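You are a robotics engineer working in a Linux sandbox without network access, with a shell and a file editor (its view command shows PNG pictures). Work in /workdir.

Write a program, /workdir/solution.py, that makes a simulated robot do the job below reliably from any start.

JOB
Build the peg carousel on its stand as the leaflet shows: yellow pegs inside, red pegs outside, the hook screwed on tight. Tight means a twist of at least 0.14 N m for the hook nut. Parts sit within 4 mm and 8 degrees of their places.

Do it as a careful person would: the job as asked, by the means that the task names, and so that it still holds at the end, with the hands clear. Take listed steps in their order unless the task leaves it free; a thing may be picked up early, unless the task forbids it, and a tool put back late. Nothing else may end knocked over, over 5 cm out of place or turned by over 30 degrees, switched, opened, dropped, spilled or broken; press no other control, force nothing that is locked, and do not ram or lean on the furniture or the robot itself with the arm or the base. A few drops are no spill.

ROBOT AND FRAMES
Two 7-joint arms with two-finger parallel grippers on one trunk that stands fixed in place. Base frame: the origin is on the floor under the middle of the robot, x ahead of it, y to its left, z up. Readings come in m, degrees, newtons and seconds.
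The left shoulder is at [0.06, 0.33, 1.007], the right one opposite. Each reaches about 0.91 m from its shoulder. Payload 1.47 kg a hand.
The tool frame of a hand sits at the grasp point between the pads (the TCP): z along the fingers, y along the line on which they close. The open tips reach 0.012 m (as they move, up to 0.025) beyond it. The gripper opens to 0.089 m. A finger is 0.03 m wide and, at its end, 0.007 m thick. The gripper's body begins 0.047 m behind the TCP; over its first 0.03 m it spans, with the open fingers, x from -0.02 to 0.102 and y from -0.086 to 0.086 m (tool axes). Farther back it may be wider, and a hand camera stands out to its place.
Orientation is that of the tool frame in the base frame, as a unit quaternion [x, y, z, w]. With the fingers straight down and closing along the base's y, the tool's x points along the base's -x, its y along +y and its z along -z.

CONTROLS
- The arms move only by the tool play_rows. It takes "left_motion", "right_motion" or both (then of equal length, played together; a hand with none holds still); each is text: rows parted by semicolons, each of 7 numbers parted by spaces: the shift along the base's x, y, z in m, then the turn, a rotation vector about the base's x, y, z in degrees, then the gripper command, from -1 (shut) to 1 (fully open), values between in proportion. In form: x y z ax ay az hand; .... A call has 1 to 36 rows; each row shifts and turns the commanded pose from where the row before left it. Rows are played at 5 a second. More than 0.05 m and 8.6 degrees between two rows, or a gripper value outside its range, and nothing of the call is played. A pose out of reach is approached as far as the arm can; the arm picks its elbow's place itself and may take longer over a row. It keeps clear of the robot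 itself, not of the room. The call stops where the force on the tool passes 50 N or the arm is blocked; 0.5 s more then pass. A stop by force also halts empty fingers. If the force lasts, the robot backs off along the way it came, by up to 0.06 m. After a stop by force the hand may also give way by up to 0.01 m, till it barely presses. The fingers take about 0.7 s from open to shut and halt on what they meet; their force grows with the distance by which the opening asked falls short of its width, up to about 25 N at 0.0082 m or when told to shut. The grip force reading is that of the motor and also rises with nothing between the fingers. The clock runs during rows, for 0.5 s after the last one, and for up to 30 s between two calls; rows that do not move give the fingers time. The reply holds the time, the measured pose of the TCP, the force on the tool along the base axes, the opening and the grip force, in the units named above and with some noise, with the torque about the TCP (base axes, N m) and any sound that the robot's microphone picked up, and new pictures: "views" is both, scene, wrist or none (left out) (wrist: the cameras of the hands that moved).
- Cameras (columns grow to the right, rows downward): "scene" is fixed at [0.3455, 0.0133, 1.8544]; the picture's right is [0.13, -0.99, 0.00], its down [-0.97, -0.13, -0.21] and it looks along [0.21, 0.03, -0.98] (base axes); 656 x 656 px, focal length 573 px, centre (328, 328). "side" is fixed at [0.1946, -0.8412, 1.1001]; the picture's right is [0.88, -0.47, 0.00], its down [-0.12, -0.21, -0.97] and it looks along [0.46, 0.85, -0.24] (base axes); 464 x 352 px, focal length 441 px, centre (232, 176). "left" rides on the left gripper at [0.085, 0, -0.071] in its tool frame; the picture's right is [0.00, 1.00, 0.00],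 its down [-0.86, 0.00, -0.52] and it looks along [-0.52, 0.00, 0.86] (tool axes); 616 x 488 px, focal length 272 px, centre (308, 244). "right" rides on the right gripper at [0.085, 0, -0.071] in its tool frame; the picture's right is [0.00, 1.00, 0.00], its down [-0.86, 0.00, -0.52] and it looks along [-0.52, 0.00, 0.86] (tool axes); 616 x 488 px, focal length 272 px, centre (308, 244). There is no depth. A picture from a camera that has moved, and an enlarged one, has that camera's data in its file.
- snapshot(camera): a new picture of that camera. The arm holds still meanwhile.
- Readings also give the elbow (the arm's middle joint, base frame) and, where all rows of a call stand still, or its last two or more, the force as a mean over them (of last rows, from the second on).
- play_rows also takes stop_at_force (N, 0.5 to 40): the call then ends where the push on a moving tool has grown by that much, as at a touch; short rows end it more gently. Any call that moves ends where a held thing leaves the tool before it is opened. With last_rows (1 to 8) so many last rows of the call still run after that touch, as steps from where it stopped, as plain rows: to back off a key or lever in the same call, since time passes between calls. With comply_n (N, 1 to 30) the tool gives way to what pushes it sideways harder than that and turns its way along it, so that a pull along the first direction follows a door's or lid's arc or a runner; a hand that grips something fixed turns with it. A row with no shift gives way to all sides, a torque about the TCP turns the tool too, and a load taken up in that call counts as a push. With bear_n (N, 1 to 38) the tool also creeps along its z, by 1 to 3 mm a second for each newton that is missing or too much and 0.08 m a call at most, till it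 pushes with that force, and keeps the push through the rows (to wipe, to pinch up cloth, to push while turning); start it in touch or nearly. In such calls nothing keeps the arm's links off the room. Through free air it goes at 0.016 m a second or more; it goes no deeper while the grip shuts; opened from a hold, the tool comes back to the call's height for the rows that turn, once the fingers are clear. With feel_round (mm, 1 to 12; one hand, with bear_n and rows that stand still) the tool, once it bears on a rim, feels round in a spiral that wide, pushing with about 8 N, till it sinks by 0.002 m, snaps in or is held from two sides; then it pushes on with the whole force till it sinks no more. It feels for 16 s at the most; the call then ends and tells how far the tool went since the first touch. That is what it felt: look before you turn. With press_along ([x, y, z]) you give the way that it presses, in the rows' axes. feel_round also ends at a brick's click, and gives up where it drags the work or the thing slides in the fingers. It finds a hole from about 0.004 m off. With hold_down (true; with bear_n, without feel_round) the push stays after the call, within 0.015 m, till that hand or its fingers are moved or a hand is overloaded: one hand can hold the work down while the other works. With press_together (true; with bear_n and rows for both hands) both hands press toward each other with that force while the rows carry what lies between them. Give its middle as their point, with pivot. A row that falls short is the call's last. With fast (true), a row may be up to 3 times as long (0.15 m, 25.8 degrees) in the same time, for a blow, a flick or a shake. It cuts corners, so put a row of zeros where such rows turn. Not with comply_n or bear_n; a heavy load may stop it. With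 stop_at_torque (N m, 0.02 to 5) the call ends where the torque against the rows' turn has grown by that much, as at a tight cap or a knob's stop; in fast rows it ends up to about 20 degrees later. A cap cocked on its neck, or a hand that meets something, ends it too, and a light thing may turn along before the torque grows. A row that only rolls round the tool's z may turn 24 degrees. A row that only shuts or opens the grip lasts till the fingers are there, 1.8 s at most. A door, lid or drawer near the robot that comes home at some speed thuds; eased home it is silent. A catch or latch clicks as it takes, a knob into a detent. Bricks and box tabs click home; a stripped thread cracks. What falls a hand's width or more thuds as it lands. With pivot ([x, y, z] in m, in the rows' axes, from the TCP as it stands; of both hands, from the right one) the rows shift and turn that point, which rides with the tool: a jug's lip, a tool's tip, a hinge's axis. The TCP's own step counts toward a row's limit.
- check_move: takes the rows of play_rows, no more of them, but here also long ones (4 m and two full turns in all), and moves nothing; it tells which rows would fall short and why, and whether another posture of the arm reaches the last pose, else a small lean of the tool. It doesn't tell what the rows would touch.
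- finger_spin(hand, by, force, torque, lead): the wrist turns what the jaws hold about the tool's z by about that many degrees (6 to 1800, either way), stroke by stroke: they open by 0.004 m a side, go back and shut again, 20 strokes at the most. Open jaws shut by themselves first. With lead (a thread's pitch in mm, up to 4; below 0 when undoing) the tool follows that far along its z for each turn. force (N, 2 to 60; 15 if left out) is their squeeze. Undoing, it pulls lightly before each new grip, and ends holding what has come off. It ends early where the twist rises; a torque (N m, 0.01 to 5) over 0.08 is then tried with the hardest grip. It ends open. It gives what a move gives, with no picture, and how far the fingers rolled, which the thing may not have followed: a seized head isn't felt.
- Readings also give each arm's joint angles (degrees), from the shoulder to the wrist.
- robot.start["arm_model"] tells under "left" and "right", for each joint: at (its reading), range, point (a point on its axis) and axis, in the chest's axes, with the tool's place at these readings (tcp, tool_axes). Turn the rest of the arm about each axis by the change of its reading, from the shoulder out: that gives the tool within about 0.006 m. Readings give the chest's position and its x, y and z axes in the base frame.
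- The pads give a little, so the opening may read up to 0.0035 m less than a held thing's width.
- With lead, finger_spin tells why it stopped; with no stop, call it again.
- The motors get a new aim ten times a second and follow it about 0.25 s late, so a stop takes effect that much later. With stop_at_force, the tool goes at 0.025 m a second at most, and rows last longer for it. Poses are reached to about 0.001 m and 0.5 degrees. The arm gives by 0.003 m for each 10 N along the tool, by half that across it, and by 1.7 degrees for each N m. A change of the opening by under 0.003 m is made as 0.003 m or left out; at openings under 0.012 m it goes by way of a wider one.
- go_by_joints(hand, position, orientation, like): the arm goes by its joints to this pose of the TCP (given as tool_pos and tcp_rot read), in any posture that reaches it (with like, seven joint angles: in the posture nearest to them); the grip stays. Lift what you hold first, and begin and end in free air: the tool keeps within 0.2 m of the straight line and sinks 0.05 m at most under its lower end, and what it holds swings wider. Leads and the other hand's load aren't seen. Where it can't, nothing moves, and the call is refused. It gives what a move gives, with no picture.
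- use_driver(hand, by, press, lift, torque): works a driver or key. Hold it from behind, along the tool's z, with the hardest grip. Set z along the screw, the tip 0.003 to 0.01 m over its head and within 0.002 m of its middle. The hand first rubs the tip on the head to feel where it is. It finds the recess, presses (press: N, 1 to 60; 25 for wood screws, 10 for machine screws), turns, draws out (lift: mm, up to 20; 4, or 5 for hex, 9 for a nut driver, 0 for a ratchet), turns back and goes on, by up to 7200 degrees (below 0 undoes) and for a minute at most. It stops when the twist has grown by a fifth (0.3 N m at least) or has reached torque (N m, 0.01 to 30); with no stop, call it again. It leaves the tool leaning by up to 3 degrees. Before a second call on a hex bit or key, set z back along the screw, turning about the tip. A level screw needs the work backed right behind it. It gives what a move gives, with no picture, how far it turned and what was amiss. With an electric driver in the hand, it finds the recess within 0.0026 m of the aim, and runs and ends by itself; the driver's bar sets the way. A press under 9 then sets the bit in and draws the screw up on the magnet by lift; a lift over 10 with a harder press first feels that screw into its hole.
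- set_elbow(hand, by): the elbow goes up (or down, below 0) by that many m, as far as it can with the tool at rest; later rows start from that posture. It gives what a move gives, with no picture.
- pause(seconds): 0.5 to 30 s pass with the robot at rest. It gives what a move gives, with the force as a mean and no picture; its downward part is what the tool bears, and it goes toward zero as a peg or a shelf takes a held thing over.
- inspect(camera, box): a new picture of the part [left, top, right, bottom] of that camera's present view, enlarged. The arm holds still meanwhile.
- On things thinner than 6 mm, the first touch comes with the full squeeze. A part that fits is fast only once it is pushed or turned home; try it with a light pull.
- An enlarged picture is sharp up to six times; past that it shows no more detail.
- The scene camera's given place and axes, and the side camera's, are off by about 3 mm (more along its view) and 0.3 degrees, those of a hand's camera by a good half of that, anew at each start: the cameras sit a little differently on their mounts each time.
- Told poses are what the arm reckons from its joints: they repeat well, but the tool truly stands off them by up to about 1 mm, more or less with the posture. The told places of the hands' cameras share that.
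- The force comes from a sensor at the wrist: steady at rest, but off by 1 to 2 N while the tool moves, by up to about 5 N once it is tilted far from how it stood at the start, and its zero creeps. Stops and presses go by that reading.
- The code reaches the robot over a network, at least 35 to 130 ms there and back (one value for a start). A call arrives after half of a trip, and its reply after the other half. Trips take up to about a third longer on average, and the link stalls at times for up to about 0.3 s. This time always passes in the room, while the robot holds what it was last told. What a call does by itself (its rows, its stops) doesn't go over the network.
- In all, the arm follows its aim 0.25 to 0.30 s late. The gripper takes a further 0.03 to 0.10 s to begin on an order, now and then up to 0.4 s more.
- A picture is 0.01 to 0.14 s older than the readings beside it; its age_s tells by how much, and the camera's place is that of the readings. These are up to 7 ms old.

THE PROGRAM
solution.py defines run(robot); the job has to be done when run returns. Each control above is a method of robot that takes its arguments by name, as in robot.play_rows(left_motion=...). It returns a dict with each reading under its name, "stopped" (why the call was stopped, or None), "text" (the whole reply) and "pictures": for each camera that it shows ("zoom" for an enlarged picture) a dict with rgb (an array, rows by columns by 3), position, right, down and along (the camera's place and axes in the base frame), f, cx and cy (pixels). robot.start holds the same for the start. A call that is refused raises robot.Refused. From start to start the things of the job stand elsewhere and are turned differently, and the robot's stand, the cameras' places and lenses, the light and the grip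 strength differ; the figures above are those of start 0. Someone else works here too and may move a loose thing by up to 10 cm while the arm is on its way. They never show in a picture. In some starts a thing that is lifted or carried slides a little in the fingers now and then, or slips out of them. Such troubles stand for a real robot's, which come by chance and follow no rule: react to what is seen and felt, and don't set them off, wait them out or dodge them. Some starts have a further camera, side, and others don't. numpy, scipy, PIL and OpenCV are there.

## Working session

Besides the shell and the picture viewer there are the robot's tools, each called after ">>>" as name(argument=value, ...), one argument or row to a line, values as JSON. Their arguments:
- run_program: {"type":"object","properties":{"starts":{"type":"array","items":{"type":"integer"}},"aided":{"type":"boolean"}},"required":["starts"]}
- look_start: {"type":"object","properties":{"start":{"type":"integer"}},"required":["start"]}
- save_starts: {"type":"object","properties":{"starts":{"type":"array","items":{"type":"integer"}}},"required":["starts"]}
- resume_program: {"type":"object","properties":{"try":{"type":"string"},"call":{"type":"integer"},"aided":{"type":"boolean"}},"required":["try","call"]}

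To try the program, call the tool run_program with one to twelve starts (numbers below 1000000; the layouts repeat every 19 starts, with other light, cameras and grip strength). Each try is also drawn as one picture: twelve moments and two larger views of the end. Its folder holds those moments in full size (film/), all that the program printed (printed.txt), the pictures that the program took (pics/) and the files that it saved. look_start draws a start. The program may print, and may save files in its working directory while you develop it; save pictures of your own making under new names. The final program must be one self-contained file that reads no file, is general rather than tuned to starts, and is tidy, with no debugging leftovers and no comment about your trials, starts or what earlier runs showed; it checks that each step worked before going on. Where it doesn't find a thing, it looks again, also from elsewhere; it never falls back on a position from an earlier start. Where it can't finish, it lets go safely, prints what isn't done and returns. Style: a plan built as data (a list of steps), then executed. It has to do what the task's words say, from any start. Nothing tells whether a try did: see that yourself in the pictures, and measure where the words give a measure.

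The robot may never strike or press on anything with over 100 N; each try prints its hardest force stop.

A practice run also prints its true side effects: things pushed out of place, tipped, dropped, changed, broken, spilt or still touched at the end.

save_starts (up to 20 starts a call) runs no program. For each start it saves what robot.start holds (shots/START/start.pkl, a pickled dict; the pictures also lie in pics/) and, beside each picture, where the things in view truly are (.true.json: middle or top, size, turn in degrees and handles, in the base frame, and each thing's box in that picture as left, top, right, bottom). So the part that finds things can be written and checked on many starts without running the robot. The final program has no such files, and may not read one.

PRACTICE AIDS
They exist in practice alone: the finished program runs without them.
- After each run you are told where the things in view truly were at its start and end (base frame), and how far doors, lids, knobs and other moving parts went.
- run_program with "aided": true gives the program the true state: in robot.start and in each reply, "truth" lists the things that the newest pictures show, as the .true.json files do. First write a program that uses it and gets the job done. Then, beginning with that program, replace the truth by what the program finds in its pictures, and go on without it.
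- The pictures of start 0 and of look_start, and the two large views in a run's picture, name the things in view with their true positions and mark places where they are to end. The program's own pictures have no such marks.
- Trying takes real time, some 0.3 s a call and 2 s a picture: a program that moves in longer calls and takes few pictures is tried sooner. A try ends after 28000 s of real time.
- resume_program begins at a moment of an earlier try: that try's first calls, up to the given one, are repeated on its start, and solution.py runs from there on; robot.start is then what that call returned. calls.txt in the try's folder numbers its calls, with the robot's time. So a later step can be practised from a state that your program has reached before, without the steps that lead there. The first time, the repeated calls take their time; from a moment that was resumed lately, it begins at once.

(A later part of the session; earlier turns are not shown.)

View /workdir/dev/m0.png

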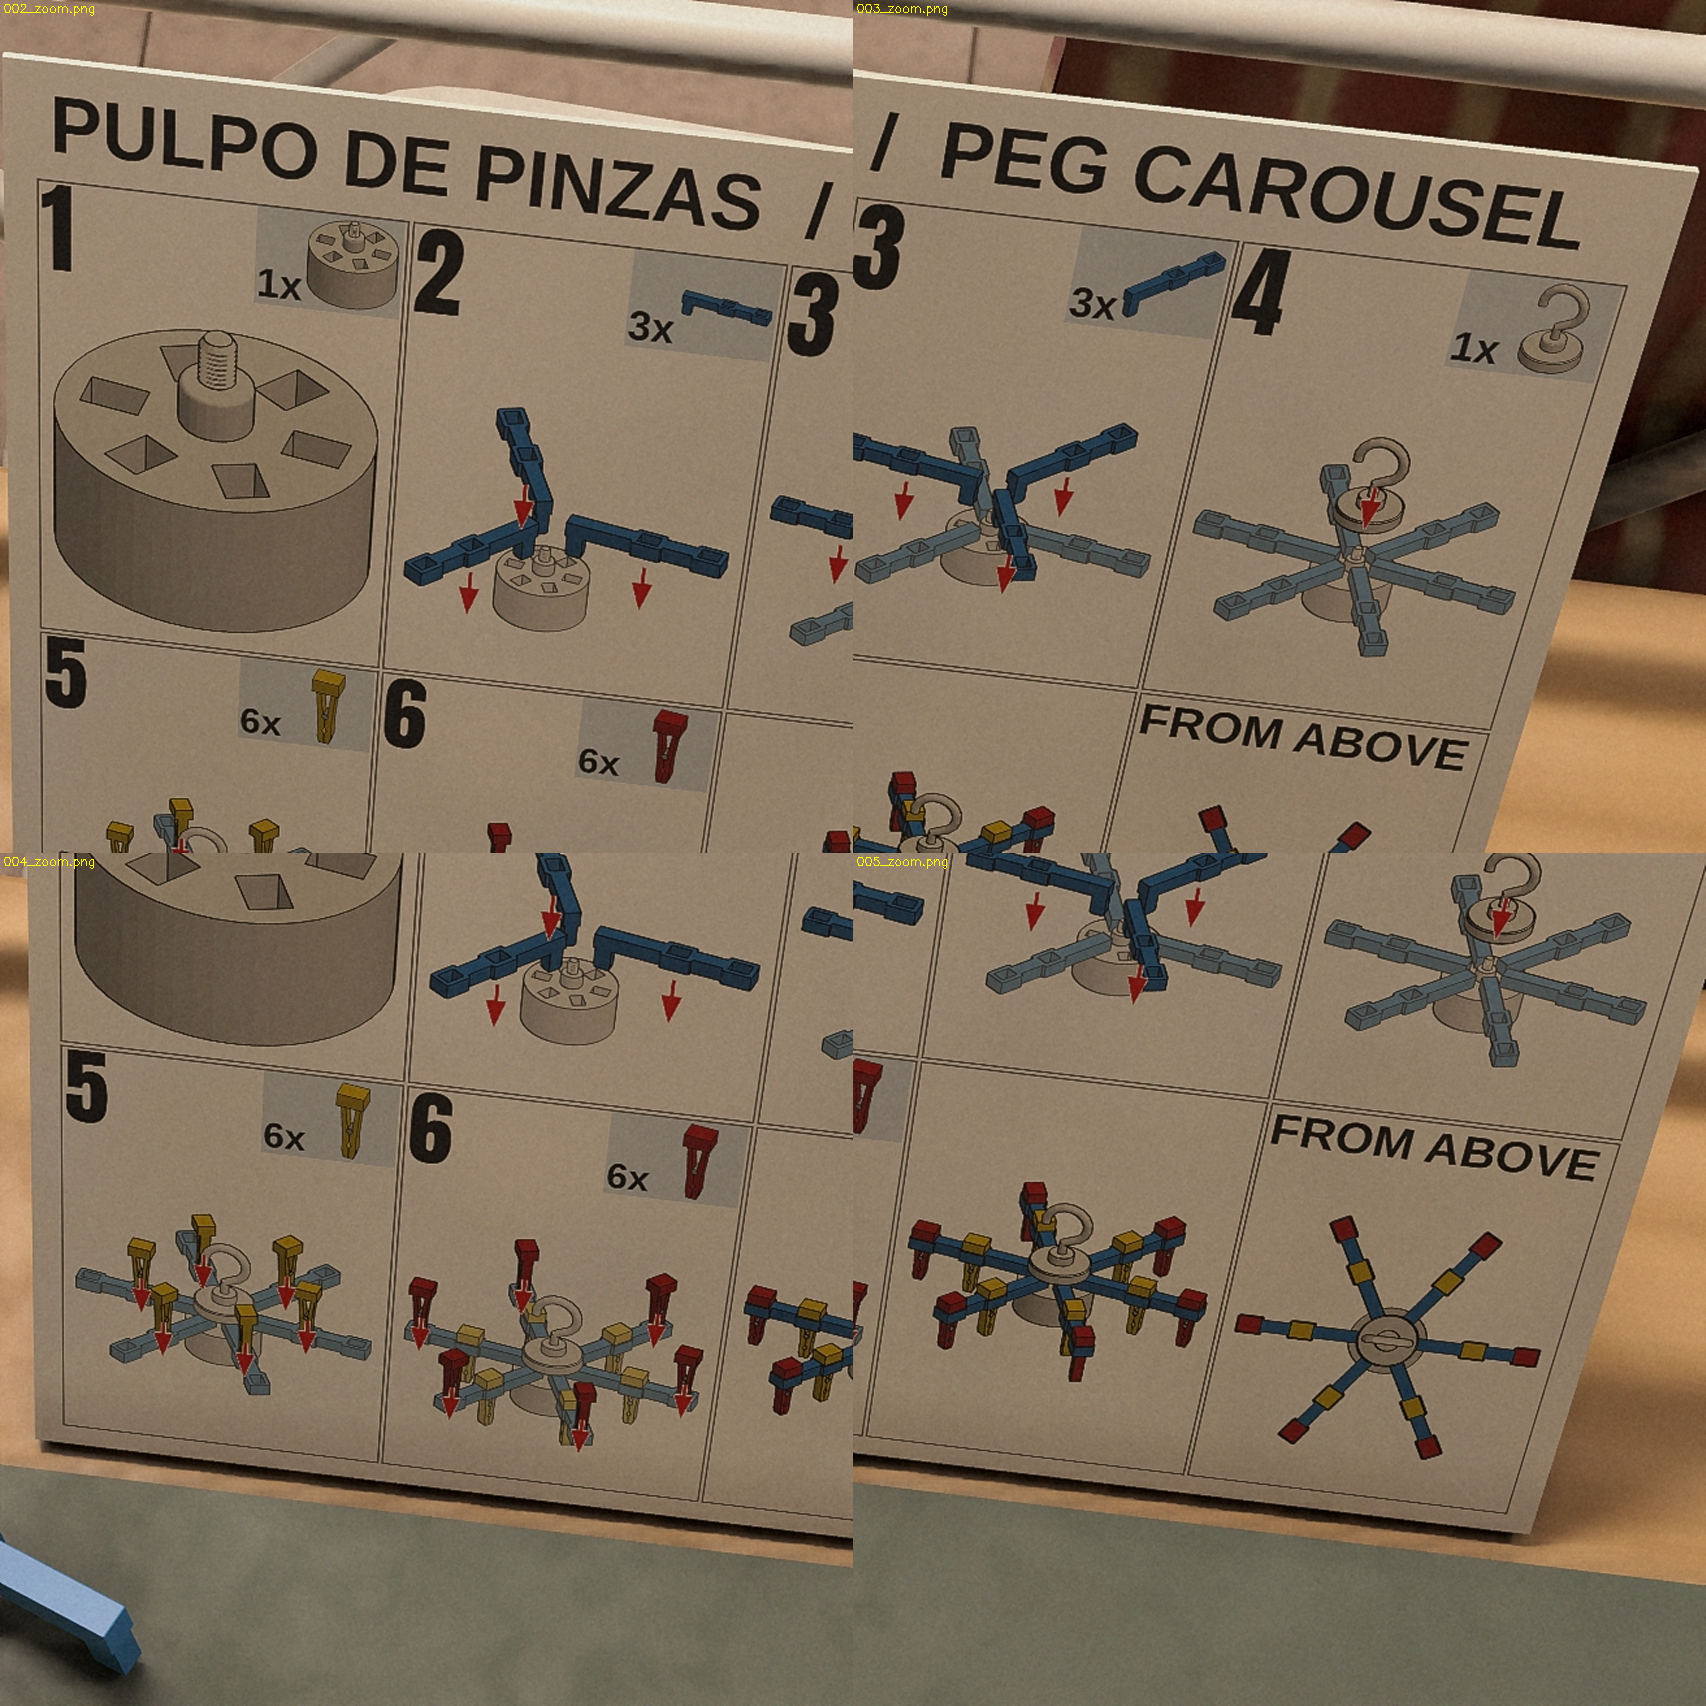

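View /workdir/dev/m1.png

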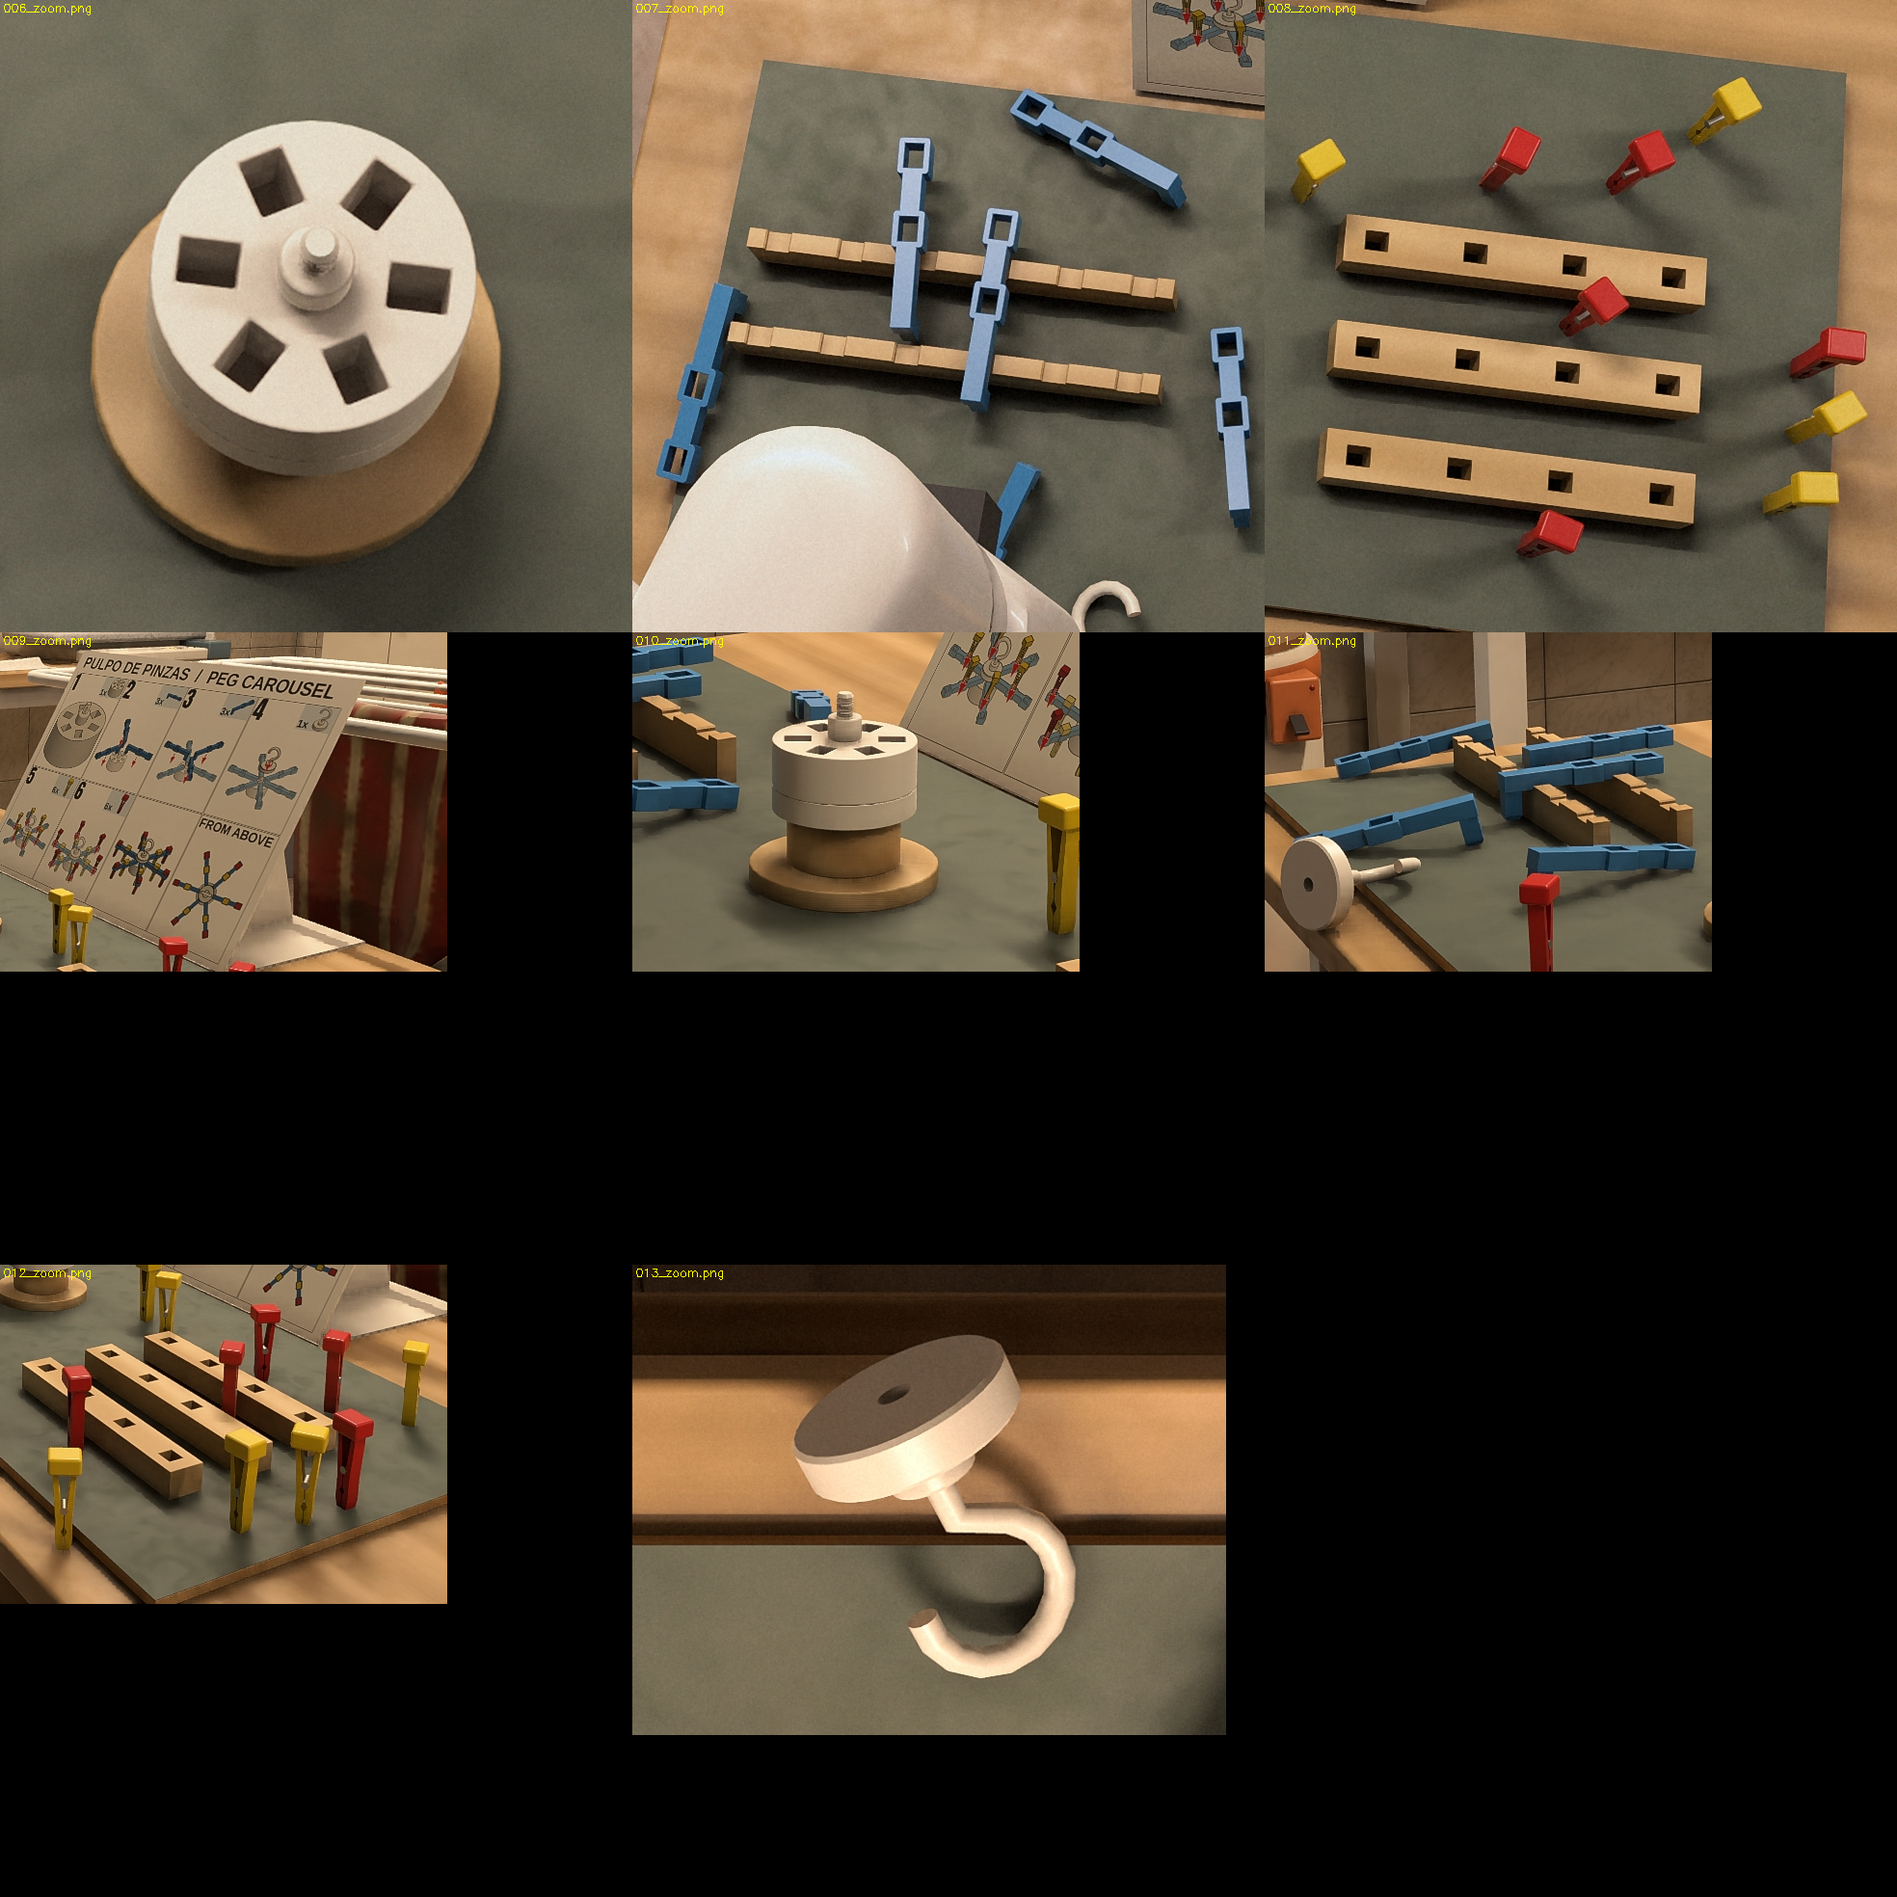

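```bash
cd /workdir; cat > dev/kin0.py <<'E'
import pickle,numpy as np
from scipy.spatial.transform import Rotation as R
np.set_printoptions(precision=4,suppress=True,linewidth=150)
def fk(m,q):
    Rm=np.eye(3);t=np.zeros(3);P=[];A=[]
    for i in range(7):
        p=np.array(m['point'][i]);a=np.array(m['axis'][i]);a=a/np.linalg.norm(a)
        P.append(Rm@p+t);A.append(Rm@a)
        Ri=R.from_rotvec(a*np.radians(q[i]-m['at'][i])).as_matrix()
        t=t+Rm@(p-Ri@p);Rm=Rm@Ri
    return np.array(P),np.array(A),Rm@np.array(m['tcp'])+t,Rm@np.array(m['tool_axes']).T
for s in (0,5):
  d=pickle.load(open(f'shots/{s}/start.pkl','rb'))
  for h in('left','right'):
    m=d['arm_model'][h]
    P,A,t,Rm=fk(m,np.zeros(7))
    print(h,m['at']);print(np.c_[P,A]);print(t);print(Rm)
E
python3 dev/kin0.py
cat > solution.py <<'E'
import numpy as np
def run(robot):
    for cam,box in (('scene',[330,240,400,310]),('left',[250,150,330,230]),('side',[215,170,285,240]),('scene',[530,230,580,270])):
        r=robot.inspect(camera=cam,box=box)
        print(cam,box,r.get('truth'))
        print(r.keys())
    r=robot.check_move(left_motion="0.246 -0.17 -0.2 0 0 0 1; 0.06 0 0 0 0 0 1; 0.06 0 0 0 0 0 1")
    print(r)
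    r=robot.play_rows(left_motion="0.01 0 0 0 0 0 1; 0 0 0 0 0 0 0")
    print(r)
E
```

```text
left [66.2, -19.47, -36.45, 116.84, -11.6, 79.36, -146.55]
[[ 0.06    0.33    0.      0.      0.     -1.    ]
 [ 0.06    0.33    0.     -0.0001  1.      0.    ]
 [ 0.0601  0.33    0.293  -0.0001 -0.     -1.    ]
 [ 0.1125  0.33    0.293  -0.0001  1.      0.    ]
 [ 0.035   0.3301  0.6355 -0.0001 -0.0001 -1.    ]
 [ 0.035   0.3301  0.6355 -0.      1.      0.    ]
 [-0.041   0.3301  0.7325 -0.0001  0.     -1.    ]]
[-0.041   0.3301  0.8823]
[[-1.     -0.0001  0.0001]
 [ 0.0001 -1.     -0.    ]
 [ 0.0001 -0.      1.    ]]
right [56.85, -21.85, -18.96, 119.32, -7.01, 81.54, -139.77]
[[ 0.06   -0.33    0.      0.      0.      1.    ]
 [ 0.06   -0.33    0.     -0.      1.      0.    ]
 [ 0.06   -0.33    0.2929 -0.     -0.      1.    ]
 [ 0.1124 -0.33    0.293  -0.      1.     -0.    ]
 [ 0.0349 -0.33    0.6355 -0.      0.0001  1.    ]
 [ 0.0349 -0.33    0.6355 -0.      1.     -0.    ]
 [-0.0411 -0.33    0.7325  0.0001  0.      1.    ]]
[-0.0411 -0.3299  0.8823]
[[-1.     -0.      0.0001]
 [ 0.     -1.      0.    ]
 [ 0.0001  0.      1.    ]]
left [83.17, -37.33, -48.97, 124.05, -27.42, 83.3, -135.78]
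[[ 0.06    0.33    0.      0.      0.     -1.    ]
 [ 0.06    0.33    0.      0.      1.      0.    ]
 [ 0.06    0.33    0.293  -0.     -0.     -1.    ]
 [ 0.1125  0.33    0.293  -0.0001  1.     -0.    ]
 [ 0.0351  0.33    0.6354 -0.0001 -0.     -1.    ]
 [ 0.0351  0.33    0.6354 -0.0001  1.     -0.    ]
 [-0.0409  0.33    0.7325 -0.0001 -0.     -1.    ]]
[-0.0409  0.3301  0.8822]
[[-1.      0.0001  0.0001]
 [-0.0001 -1.      0.    ]
 [ 0.0001  0.      1.    ]]
right [-15.53, 8.06, -26.09, 93.38, 3.61, 79.39, 137.97]
[[ 0.06   -0.33    0.      0.      0.      1.    ]
 [ 0.06   -0.33    0.     -0.      1.      0.    ]
 [ 0.06   -0.33    0.293   0.      0.      1.    ]
 [ 0.1125 -0.33    0.293  -0.      1.     -0.    ]
 [ 0.0351 -0.33    0.6356  0.0001  0.0001  1.    ]
 [ 0.0351 -0.33    0.6356 -0.0002  1.     -0.    ]
 [-0.0409 -0.33    0.7326  0.0001 -0.0001  1.    ]]
[-0.0409 -0.3301  0.8824]
[[-1.      0.0001  0.0001]
 [-0.0001 -1.     -0.0001]
 [ 0.0001 -0.0001  1.    ]]
```

>>> run_program(
  starts=[0],
  aided=true,
)

```text
start 0: the program ran to its end; ended at 2 s after 6 calls; force stops 0; side effects: none; picture: runs/003_start0/film.png
truly, at the start (base frame, m): carousel arm middle [0.788, 0.211, 0.756], turned 65.0 degrees; hanging peg middle [0.485, -0.372, 0.77], turned -31.0 degrees; hanging peg middle [0.663, -0.309, 0.779], turned 42.0 degrees; carousel arm middle [0.531, 0.239, 0.754], turned 161.0 degrees; hanging peg middle [0.718, -0.161, 0.779], turned -52.0 degrees; hanging peg middle [0.737, -0.261, 0.779], turned 159.0 degrees; carousel arm middle [0.712, 0.311, 0.771], turned 6.0 degrees; hanging peg middle [0.62, -0.43, 0.779], turned -54.0 degrees; hanging peg middle [0.523, -0.034, 0.779], turned 48.0 degrees; carousel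 arm middle [0.675, 0.258, 0.768], turned 0.0 degrees; hanging peg middle [0.58, -0.419, 0.779], turned -84.0 degrees; hanging peg middle [0.542, -0.294, 0.779], turned 74.0 degrees; carousel arm middle [0.613, 0.421, 0.756], turned 172.0 degrees; hanging peg middle [0.732, -0.113, 0.779], turned 92.0 degrees; hanging peg middle [0.744, -0.329, 0.779], turned -150.0 degrees; carousel arm middle [0.626, 0.107, 0.756], turned 12.0 degrees
truly, at the end (base frame, m): carousel arm middle [0.788, 0.211, 0.756], turned 65.0 degrees; hanging peg middle [0.485, -0.372, 0.77], turned -31.0 degrees; hanging peg middle [0.663, -0.309, 0.779], turned 42.0 degrees; carousel arm middle [0.531, 0.239, 0.754], turned 161.0 degrees; hanging peg middle [0.718, -0.161, 0.779], turned -52.0 degrees; hanging peg middle [0.737, -0.261, 0.779], turned 159.0 degrees; carousel arm middle [0.712, 0.311, 0.771], turned 6.0 degrees; hanging peg middle [0.62, -0.43, 0.779], turned -54.0 degrees; hanging peg middle [0.523, -0.034, 0.779], turned 48.0 degrees; carousel arm middle [0.675, 0.258, 0.768], turned 0.0 degrees; hanging peg middle [0.58, -0.419, 0.779], turned -84.0 degrees; hanging peg middle [0.542, -0.294, 0.779], turned 74.0 degrees; carousel arm middle [0.613, 0.421, 0.756], turned 172.0 degrees; hanging peg middle [0.732, -0.113, 0.779], turned 92.0 degrees; hanging peg middle [0.744, -0.329, 0.779], turned -150.0 degrees; carousel arm middle [0.626, 0.107, 0.756], turned 12.0 degrees
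.2972], "left joints allow a turn about the tool's z of": [70.0, -330.0], 'chest position': [0.0001, 0.0, 1.0069], 'chest axes': [[1.0, 0.0, 0.0], [0.0, 1.0, 0.0], [0.0, 0.0, 1.0]], 'truth': [{'name': 'carousel arm', 'centre': [0.788, 0.211, 0.756], 'size': [0.119, 0.019, 0.032], 'yaw': 65.0, 'tilt': 11, 'foot_top_z': [0.729, 0.783]}, {'name': 'hanging peg', 'centre': [0.485, -0.372, 0.77], 'size': [0.02, 0.016, 0.061], 'yaw': -31.0, 'tilt': 0, 'foot_top_z': [0.74, 0.801]}, {'name': 'hanging peg', 'centre': [0.663, -0.309, 0.779], 'size': [0.02, 0.016, 0.061], 'yaw': 42.0, 'tilt': 0, 'foot_top_z': [0.749, 0.81]}, {'name': 'carousel arm', 'centre': [0.531, 0.239, 0.754], 'size': [0.119, 0.019, 0.032], 'yaw': 161.0, 'tilt': 14, 'foot_top_z': [0.724, 0.784]}, {'name': 'hanging peg', 'centre': [0.718, -0.161, 0.779], 'size': [0.02, 0.016, 0.061], 'yaw': -52.0, 'tilt': 0, 'foot_top_z': [0.749, 0.81]}, {'name': 'hanging peg', 'centre': [0.737, -0.261, 0.779], 'size': [0.02, 0.016, 0.061], 'yaw': 159.0, 'tilt': 0, 'foot_top_z': [0.749, 0.81]}, {'name': 'carousel arm', 'centre': [0.712, 0.311, 0.771], 'size': [0.119, 0.019, 0.032], 'yaw': 6.0, 'tilt': 0, 'foot_top_z': [0.755, 0.787]}, {'name': 'hanging peg', 'centre': [0.62, -0.43, 0.779], 'size': [0.02, 0.016, 0.061], 'yaw': -54.0, 'tilt': 0, 'foot_top_z': [0.749, 0.81]}, {'name': 'hanging peg', 'centre': [0.523, -0.034, 0.779], 'size': [0.02, 0.016, 0.061], 'yaw': 48.0, 'tilt': 0, 'foot_top_z': [0.749, 0.81]}, {'name': 'carousel arm', 'centre': [0.675, 0.258, 0.768], 'size': [0.119, 0.019, 0.032], 'yaw': 0.0, 'tilt': 0, 'foot_top_z': [0.752, 0.784]}, {'name': 'hanging peg', 'centre': [0.58, -0.419, 0.779], 'size': [0.02, 0.016, 0.061], 'yaw': -84.0, 'tilt': 0, 'foot_top_z': [0.749, 0.81]}, {'name': 'hanging peg', 'centre': [0.542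, -0.294, 0.779], 'size': [0.02, 0.016, 0.061], 'yaw': 74.0, 'tilt': 0, 'foot_top_z': [0.749, 0.81]}, {'name': 'carousel arm', 'centre': [0.613, 0.421, 0.756], 'size': [0.119, 0.019, 0.032], 'yaw': 172.0, 'tilt': 11, 'foot_top_z': [0.729, 0.783]}, {'name': 'hanging peg', 'centre': [0.732, -0.113, 0.779], 'size': [0.02, 0.016, 0.061], 'yaw': 92.0, 'tilt': 0, 'foot_top_z': [0.749, 0.81]}, {'name': 'hanging peg', 'centre': [0.744, -0.329, 0.779], 'size': [0.02, 0.016, 0.061], 'yaw': -150.0, 'tilt': 0, 'foot_top_z': [0.749, 0.81]}, {'name': 'carousel arm', 'centre': [0.626, 0.107, 0.756], 'size': [0.119, 0.019, 0.032], 'yaw': 12.0, 'tilt': 11, 'foot_top_z': [0.729, 0.783]}], 'pictures': {}}
```

```bash
cd /workdir; cat runs/003*/printed.txt | cut -c1-1500
```

```text
scene [330, 240, 400, 310] [{'name': 'carousel arm', 'centre': [0.788, 0.211, 0.756], 'size': [0.119, 0.019, 0.032], 'yaw': 65.0, 'tilt': 11, 'foot_top_z': [0.729, 0.783]}, {'name': 'hanging peg', 'centre': [0.485, -0.372, 0.77], 'size': [0.02, 0.016, 0.061], 'yaw': -31.0, 'tilt': 0, 'foot_top_z': [0.74, 0.801]}, {'name': 'hanging peg', 'centre': [0.663, -0.309, 0.779], 'size': [0.02, 0.016, 0.061], 'yaw': 42.0, 'tilt': 0, 'foot_top_z': [0.749, 0.81]}, {'name': 'carousel arm', 'centre': [0.531, 0.239, 0.754], 'size': [0.119, 0.019, 0.032], 'yaw': 161.0, 'tilt': 14, 'foot_top_z': [0.724, 0.784]}, {'name': 'hanging peg', 'centre': [0.718, -0.161, 0.779], 'size': [0.02, 0.016, 0.061], 'yaw': -52.0, 'tilt': 0, 'foot_top_z': [0.749, 0.81]}, {'name': 'hanging peg', 'centre': [0.737, -0.261, 0.779], 'size': [0.02, 0.016, 0.061], 'yaw': 159.0, 'tilt': 0, 'foot_top_z': [0.749, 0.81]}, {'name': 'carousel arm', 'centre': [0.712, 0.311, 0.771], 'size': [0.119, 0.019, 0.032], 'yaw': 6.0, 'tilt': 0, 'foot_top_z': [0.755, 0.787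]}, {'name': 'hanging peg', 'centre': [0.62, -0.43, 0.779], 'size': [0.02, 0.016, 0.061], 'yaw': -54.0, 'tilt': 0, 'foot_top_z': [0.749, 0.81]}, {'name': 'hanging peg', 'centre': [0.523, -0.034, 0.779], 'size': [0.02, 0.016, 0.061], 'yaw': 48.0, 'tilt': 0, 'foot_top_z': [0.749, 0.81]}, {'name': 'carousel arm', 'centre': [0.675, 0.258, 0.768], 'size': [0.119, 0.019, 0.032], 'yaw': 0.0, 'tilt': 0, 'foot_top_z': [0.752, 0.784]}, {'name': 'hanging peg', 'centre': [0.58, -
dict_keys(['stopped', 'text', '9.37 times; it has an f, cx and cy of its own', 'truth', 'pictures'])
left [250, 150, 330, 230] [{'name': 'carousel arm', 'centre': [0.788, 0.211, 0.756], 'size': [0.119, 0.019, 0.032], 'yaw': 65.0, 'tilt': 11, 'foot_top_z': [0.729, 0.783]}, {'name': 'hanging peg', 'centre': [0.485, -0.372, 0.77], 'size': [0.02, 0.016, 0.061], 'yaw': -31.0, 'tilt': 0, 'foot_top_z': [0.74, 0.801]}, {'name': 'hanging peg', 'centre': [0.663, -0.309, 0.779], 'size': [0.02, 0.016, 0.061], 'yaw': 42.0, 'tilt': 0, 'foot_top_z': [0.749, 0.81]}, {'name': 'carousel arm', 'centre': [0.531, 0.239, 0.754], 'size': [0.119, 0.019, 0.032], 'yaw': 161.0, 'tilt': 14, 'foot_top_z': [0.724, 0.784]}, {'name': 'hanging peg', 'centre': [0.718, -0.161, 0.779], 'size': [0.02, 0.016, 0.061], 'yaw': -52.0, 'tilt': 0, 'foot_top_z': [0.749, 0.81]}, {'name': 'hanging peg', 'centre': [0.737, -0.261, 0.779], 'size': [0.02, 0.016, 0.061], 'yaw': 159.0, 'tilt': 0, 'foot_top_z': [0.749, 0.81]}, {'name': 'carousel arm', 'centre': [0.712, 0.311, 0.771], 'size': [0.119, 0.019, 0.032], 'yaw': 6.0, 'tilt': 0, 'foot_top_z': [0.755, 0.787]}, {'name': 'hanging peg', 'centre': [0.62, -0.43, 0.779], 'size': [0.02, 0.016, 0.061], 'yaw': -54.0, 'tilt': 0, 'foot_top_z': [0.749, 0.81]}, {'name': 'hanging peg', 'centre': [0.523, -0.034, 0.779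], 'size': [0.02, 0.016, 0.061], 'yaw': 48.0, 'tilt': 0, 'foot_top_z': [0.749, 0.81]}, {'name': 'carousel arm', 'centre': [0.675, 0.258, 0.768], 'size': [0.119, 0.019, 0.032], 'yaw': 0.0, 'tilt': 0, 'foot_top_z': [0.752, 0.784]}, {'name': 'hanging peg', 'centre': [0.58, -0
dict_keys(['stopped', 'text', '6.10 times; it has an f, cx and cy of its own', 'truth', 'pictures'])
side [215, 170, 285, 240] [{'name': 'carousel arm', 'centre': [0.788, 0.211, 0.756], 'size': [0.119, 0.019, 0.032], 'yaw': 65.0, 'tilt': 11, 'foot_top_z': [0.729, 0.783]}, {'name': 'hanging peg', 'centre': [0.485, -0.372, 0.77], 'size': [0.02, 0.016, 0.061], 'yaw': -31.0, 'tilt': 0, 'foot_top_z': [0.74, 0.801]}, {'name': 'hanging peg', 'centre': [0.663, -0.309, 0.779], 'size': [0.02, 0.016, 0.061], 'yaw': 42.0, 'tilt': 0, 'foot_top_z': [0.749, 0.81]}, {'name': 'carousel arm', 'centre': [0.531, 0.239, 0.754], 'size': [0.119, 0.019, 0.032], 'yaw': 161.0, 'tilt': 14, 'foot_top_z': [0.724, 0.784]}, {'name': 'hanging peg', 'centre': [0.718, -0.161, 0.779], 'size': [0.02, 0.016, 0.061], 'yaw': -52.0, 'tilt': 0, 'foot_top_z': [0.749, 0.81]}, {'name': 'hanging peg', 'centre': [0.737, -0.261, 0.779], 'size': [0.02, 0.016, 0.061], 'yaw': 159.0, 'tilt': 0, 'foot_top_z': [0.749, 0.81]}, {'name': 'carousel arm', 'centre': [0.712, 0.311, 0.771], 'size': [0.119, 0.019, 0.032], 'yaw': 6.0, 'tilt': 0, 'foot_top_z': [0.755, 0.787]}, {'name': 'hanging peg', 'centre': [0.62, -0.43, 0.779], 'size': [0.02, 0.016, 0.061], 'yaw': -54.0, 'tilt': 0, 'foot_top_z': [0.749, 0.81]}, {'name': 'hanging peg', 'centre': [0.523, -0.034, 0.779], 'size': [0.02, 0.016, 0.061], 'yaw': 48.0, 'tilt': 0, 'foot_top_z': [0.749, 0.81]}, {'name': 'carousel arm', 'centre': [0.675, 0.258, 0.768], 'size': [0.119, 0.019, 0.032], 'yaw': 0.0, 'tilt': 0,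 'foot_top_z': [0.752, 0.784]}, {'name': 'hanging peg', 'centre': [0.58, -0
dict_keys(['stopped', 'text', '5.03 times; it has an f, cx and cy of its own', 'truth', 'pictures'])
scene [530, 230, 580, 270] [{'name': 'carousel arm', 'centre': [0.788, 0.211, 0.756], 'size': [0.119, 0.019, 0.032], 'yaw': 65.0, 'tilt': 11, 'foot_top_z': [0.729, 0.783]}, {'name': 'hanging peg', 'centre': [0.485, -0.372, 0.77], 'size': [0.02, 0.016, 0.061], 'yaw': -31.0, 'tilt': 0, 'foot_top_z': [0.74, 0.801]}, {'name': 'hanging peg', 'centre': [0.663, -0.309, 0.779], 'size': [0.02, 0.016, 0.061], 'yaw': 42.0, 'tilt': 0, 'foot_top_z': [0.749, 0.81]}, {'name': 'carousel arm', 'centre': [0.531, 0.239, 0.754], 'size': [0.119, 0.019, 0.032], 'yaw': 161.0, 'tilt': 14, 'foot_top_z': [0.724, 0.784]}, {'name': 'hanging peg', 'centre': [0.718, -0.161, 0.779], 'size': [0.02, 0.016, 0.061], 'yaw': -52.0, 'tilt': 0, 'foot_top_z': [0.749, 0.81]}, {'name': 'hanging peg', 'centre': [0.737, -0.261, 0.779], 'size': [0.02, 0.016, 0.061], 'yaw': 159.0, 'tilt': 0, 'foot_top_z': [0.749, 0.81]}, {'name': 'carousel arm', 'centre': [0.712, 0.311, 0.771], 'size': [0.119, 0.019, 0.032], 'yaw': 6.0, 'tilt': 0, 'foot_top_z': [0.755, 0.787]}, {'name': 'hanging peg', 'centre': [0.62, -0.43, 0.779], 'size': [0.02, 0.016, 0.061], 'yaw': -54.0, 'tilt': 0, 'foot_top_z': [0.749, 0.81]}, {'name': 'hanging peg', 'centre': [0.523, -0.034, 0.779], 'size': [0.02, 0.016, 0.061], 'yaw': 48.0, 'tilt': 0, 'foot_top_z': [0.749, 0.81]}, {'name': 'carousel arm', 'centre': [0.675, 0.258, 0.768], 'size': [0.119, 0.019, 0.032], 'yaw': 0.0, 'tilt': 0, 'foot_top_z': [0.752, 0.784]}, {'name': 'hanging peg', 'centre': [0.58, -
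dict_keys(['stopped', 'text', '13.12 times; it has an f, cx and cy of its own', 'truth', 'pictures'])
{'stopped': None, 'text': 'left hand would fall short: row 2, 3 (row 2: the arm is stretched; short by 0.037 m and 0.0 degrees; no clear posture reaches the last pose from here)', 'left hand would fall short': 'row 2, 3 (row 2: the arm is stretched; short by 0.037 m and 0.0 degrees; no clear posture reaches the last pose from here)', 'truth': [{'name': 'carousel arm', 'centre': [0.788, 0.211, 0.756], 'size': [0.119, 0.019, 0.032], 'yaw': 65.0, 'tilt': 11, 'foot_top_z': [0.729, 0.783]}, {'name': 'hanging peg', 'centre': [0.485, -0.372, 0.77], 'size': [0.02, 0.016, 0.061], 'yaw': -31.0, 'tilt': 0, 'foot_top_z': [0.74, 0.801]}, {'name': 'hanging peg', 'centre': [0.663, -0.309, 0.779], 'size': [0.02, 0.016, 0.061], 'yaw': 42.0, 'tilt': 0, 'foot_top_z': [0.749, 0.81]}, {'name': 'carousel arm', 'centre': [0.531, 0.239, 0.754], 'size': [0.119, 0.019, 0.032], 'yaw': 161.0, 'tilt': 14, 'foot_top_z': [0.724, 0.784]}, {'name': 'hanging peg', 'centre': [0.718, -0.161, 0.779], 'size': [0.02, 0.016, 0.061], 'yaw': -52.0, 'tilt': 0, 'foot_top_z': [0.749, 0.81]}, {'name': 'hanging peg', 'centre': [0.737, -0.261, 0.779], 'size': [0.02, 0.016, 0.061], 'yaw': 159.0, 'tilt': 0, 'foot_top_z': [0.749, 0.81]}, {'name': 'carousel arm', 'centre': [0.712, 0.311, 0.771], 'size': [0.119, 0.019, 0.032], 'yaw': 6.0, 'tilt': 0, 'foot_top_z': [0.755, 0.787]}, {'name': 'hanging peg', 'centre': [0.62, -0.43, 0.779], 'size': [0.02, 0.016, 0.061], 'yaw': -54.0, 'tilt': 0, 'foot_top_z': [0.749, 0.81]}, {'name': 
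{'stopped': None, 'text': "t: 1.9\nleft_tool_pos: [0.4389, 0.1729, 1.0611]\nleft_tcp_rot: [0.001, 1.0, 0.001, -0.002]\nleft_contact_force: [-0.3, 0.1, -0.2]\nleft_torque: [-0.02, -0.04, 0.0]\nleft_opening: 0.0441\nleft_grasp_force: 0.0\nleft_joint angles: [66.3, -17.4, -37.7, 115.1, -10.7, 79.2, -148.1]\nleft_elbow: [0.0701, 0.387, 1.2989]\nright_tool_pos: [0.3714, -0.1245, 1.0762]\nright_tcp_rot: [0.0, 1.0, 0.0, 0.0]\nright_contact_force: [0.0, 0.1, 0.0]\nright_torque: [-0.03, 0.0, 0.0]\nright_opening: 0.0889\nright_grasp_force: 0.0\nright_joint angles: [56.8, -21.9, -19.0, 119.3, -7.0, 81.5, -139.8]\nright_elbow: [0.0399, -0.392, 1.2972]\nleft joints allow a turn about the tool's z of: [70.0, -330.0]\nchest position: [0.0001, 0.0, 1.0069]\nchest axes: [[1.0, 0.0, 0.0], [0.0, 1.0, 0.0], [0.0, 0.0, 1.0]]", 't': 1.9, 'left_tool_pos': [0.4389, 0.1729, 1.0611], 'left_tcp_rot': [0.001, 1.0, 0.001, -0.002], 'left_contact_force': [-0.3, 0.1, -0.2], 'left_torque': [-0.02, -0.04, 0.0], 'left_opening': 0.0441, 'left_grasp_force': 0.0, 'left_joint angles': [66.3, -17.4, -37.7, 115.1, -10.7, 79.2, -148.1], 'left_elbow': [0.0701, 0.387, 1.2989], 'right_tool_pos': [0.3714, -0.1245, 1.0762], 'right_tcp_rot': [0.0, 1.0, 0.0, 0.0], 'right_contact_force': [0.0, 0.1, 0.0], 'right_torque': [-0.03, 0.0, 0.0], 'right_opening': 0.0889, 'right_grasp_force': 0.0, 'right_joint angles': [56.8, -21.9, -19.0, 119.3, -7.0, 81.5, -139.8], 'right_elbow': [0.0399, -0.392, 1.2972], "left joints allow a turn 
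```

```bash
cd /workdir; cat > dev/xlib.py <<'E'
import numpy as np, pickle, time, os
from scipy.spatial.transform import Rotation as Rot
np.set_printoptions(precision=4,suppress=True,linewidth=160)
def unit(v): v=np.asarray(v,float); return v/np.linalg.norm(v)
def pose(R,p):
    T=np.eye(4);T[:3,:3]=R;T[:3,3]=p;return T
def rv(v): return Rot.from_rotvec(np.asarray(v,float)).as_matrix()
def Rz(d): return rv([0,0,np.radians(d)])
def Ry(d): return rv([0,np.radians(d),0])
def Rx(d): return rv([np.radians(d),0,0])
def toolR(yaw,pitch=0,roll=0):
    "yaw: heading of tool x (camera side); pitch>0: fingers point toward heading"
    return Rz(yaw)@Ry(-pitch)@Rx(roll)@np.diag([1.,-1,-1])
CAMP=np.array([0.085,0,-0.071]);CAMA=unit([-0.5165,0,0.8563])
class X:
    def __init__(s,robot):
        s.r=robot;s.st=dict(robot.start);s.grip={h:robot.start[h+'_opening']/0.089*2-1 for h in('left','right')};s.log=[];s.t0=time.time()
    def call(s,name,**k):
        t=time.time()
        r=getattr(s.r,name)(**k)
        if 't' in r: s.st.update({a:b for a,b in r.items() if a not in('pictures',)})
        s.log.append((name,k,{a:b for a,b in r.items() if a not in('pictures','truth')},time.time()-t))
        return r
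    def T(s,h): return pose(Rot.from_quat(s.st[h+'_tcp_rot']).as_matrix(),s.st[h+'_tool_pos'])
    def rows(s,A,B,g,step=0.045,turn=8):
        d=B[:3,3]-A[:3,3];w=np.degrees(Rot.from_matrix(B[:3,:3]@A[:3,:3].T).as_rotvec())
        n=max(1,int(np.ceil(max(np.linalg.norm(d)/step,np.linalg.norm(w)/turn))))
        return [list(d/n)+list(w/n)+[g]]*n
    def play(s,h,rows,**k):
        for i in range(0,len(rows),36):
            r=s.call('play_rows',**{h+'_motion':';'.join(' '.join('%.5f'%v for v in x) for x in rows[i:i+36])},**k)
            if r['stopped']: print('STOP',r['stopped']);break
        return r
    def go(s,h,*Ts,opening=None,step=0.045,turn=8,**k):
        if opening is not None: s.grip[h]=float(np.clip(opening/0.089*2-1,-1,1))
        A=s.T(h);rows=[]
        for B in Ts: rows+=s.rows(A,B,s.grip[h],step,turn);A=B
        r=s.play(h,rows,**k)
        C=s.T(h);e=C[:3,3]-A[:3,3]
        print(h,'at',C[:3,3],'err mm',np.round(e*1000,1),'deg %.2f'%np.degrees(Rot.from_matrix(C[:3,:3]@A[:3,:3].T).magnitude()),s.st[h+'_joint angles'],'t',s.st['t'],'real %.0f'%(time.time()-s.t0))
        return r
    def open(s,h,w):
        s.grip[h]=float(np.clip(w/0.089*2-1,-1,1));return s.play(h,[[0]*6+[s.grip[h]]])
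    def cam(s,h):
        T=s.T(h);R=T[:3,:3]
        al=R@CAMA;ri=R[:,1]
        return T[:3,3]+R@CAMP,np.array([ri,np.cross(al,ri),al])
    def zoom(s,h,P,size,tag=''):
        if h in('left','right'):
            c,R=s.cam(h);f,cx,cy=271.6,308,244
        else:
            p=s.r.start['pictures'][h];c=p['position'];R=np.array([p['right'],p['down'],p['along']]);f,cx,cy=p['f'],p['cx'],p['cy']
        q=R@(np.array(P)-c);u=cx+f*q[0]/q[2];v=cy+f*q[1]/q[2];hh=f*size/2/q[2];hw=hh*cx/cy
        box=[int(max(0,u-hw)),int(max(0,v-hh)),int(min(2*cx,u+hw)),int(min(2*cy,v+hh))]
        r=s.call('inspect',camera=h,box=box)
        s.n=getattr(s,'n',0)+1
        print('pic',s.n,tag,h,box)
        s.log.append(('pic',dict(n=s.n,tag=tag,cam=h),dict(s.st,pictures=None,truth=None),0))
        return r['pictures']['zoom']
    def view(s,P,R,dist,off=0):
        "tool pose with rotation R such that the camera sees P at dist, off degrees toward the picture's top"
        d=R@Ry(off)@CAMA
        return pose(R,np.array(P)-d*dist-R@CAMP)
    def save(s): pickle.dump(s.log,open('log.pkl','wb'))
E
cat > dev/x1.py <<'E'
def run(robot):
    x=X(robot)
    print(os.getcwd(),os.cpu_count(),os.path.exists('/workdir/dev/xlib.py'))
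    try: go(x)
    finally: x.save()
def go(x):
    hub=np.array([0.675,0.0,0.81])
    x.go('right',pose(toolR(180),[0.35,-0.45,1.08]))
    x.go('left',pose(toolR(90),[0.45,0.25,1.05]),pose(toolR(0),[0.5,0.2,1.03]))
    for yaw,pitch,dist in((-30,31,0.2),(-30,10,0.2),(30,10,0.2),(-100,0,0.2),(-30,10,0.2),(60,0,0.2),(130,-10,0.2)):
        x.go('left',x.view(hub,toolR(yaw,pitch),dist,5))
        x.zoom('left',hub,0.1,'hub')
    x.go('left',pose(toolR(60),[0.55,0.2,1.0]))
    arm=np.array([0.675,0.258,0.768])
    for yaw,pitch,dist in((0,31,0.2),(90,0,0.2),(90,-20,0.2),(0,-10,0.2),(-90,0,0.2),(-90,-20,0.2)):
        x.go('left',x.view(arm,toolR(yaw,pitch),dist,5))
        x.zoom('left',arm,0.13,'arm')
    arm=np.array([0.626,0.107,0.756])
    x.go('left',pose(toolR(0),[0.6,0.2,0.95]))
    for yaw,pitch,dist in((100,-25,0.2),):
        x.go('left',x.view(arm,toolR(yaw,pitch),dist,5))
        x.zoom('left',arm,0.11,'arm2')
    hook=np.array([0.485,0.16,0.765])
    for yaw,pitch,dist in((90,-15,0.2),(10,0,0.2),(0,31,0.2),(-80,-10,0.2),(-160,-10,0.2)):
        x.go('left',x.view(hook,toolR(yaw,pitch),dist,5))
        x.zoom('left',hook,0.11,'hook')
    x.go('left',pose(toolR(-90),[0.5,0.16,1.0]))
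    peg=np.array([0.523,-0.034,0.779])
    x.go('right',pose(toolR(90),[0.45,-0.2,1.0]))
    for yaw,pitch,dist in((48,31,0.2),(48,-10,0.2),(-42,-15,0.2),(-132,-25,0.2)):
        x.go('right',x.view(peg,toolR(yaw,pitch),dist,5))
        x.zoom('right',peg,0.075,'peg')
E
cat dev/xlib.py dev/x1.py > solution.py
```

```text
(no output)
```

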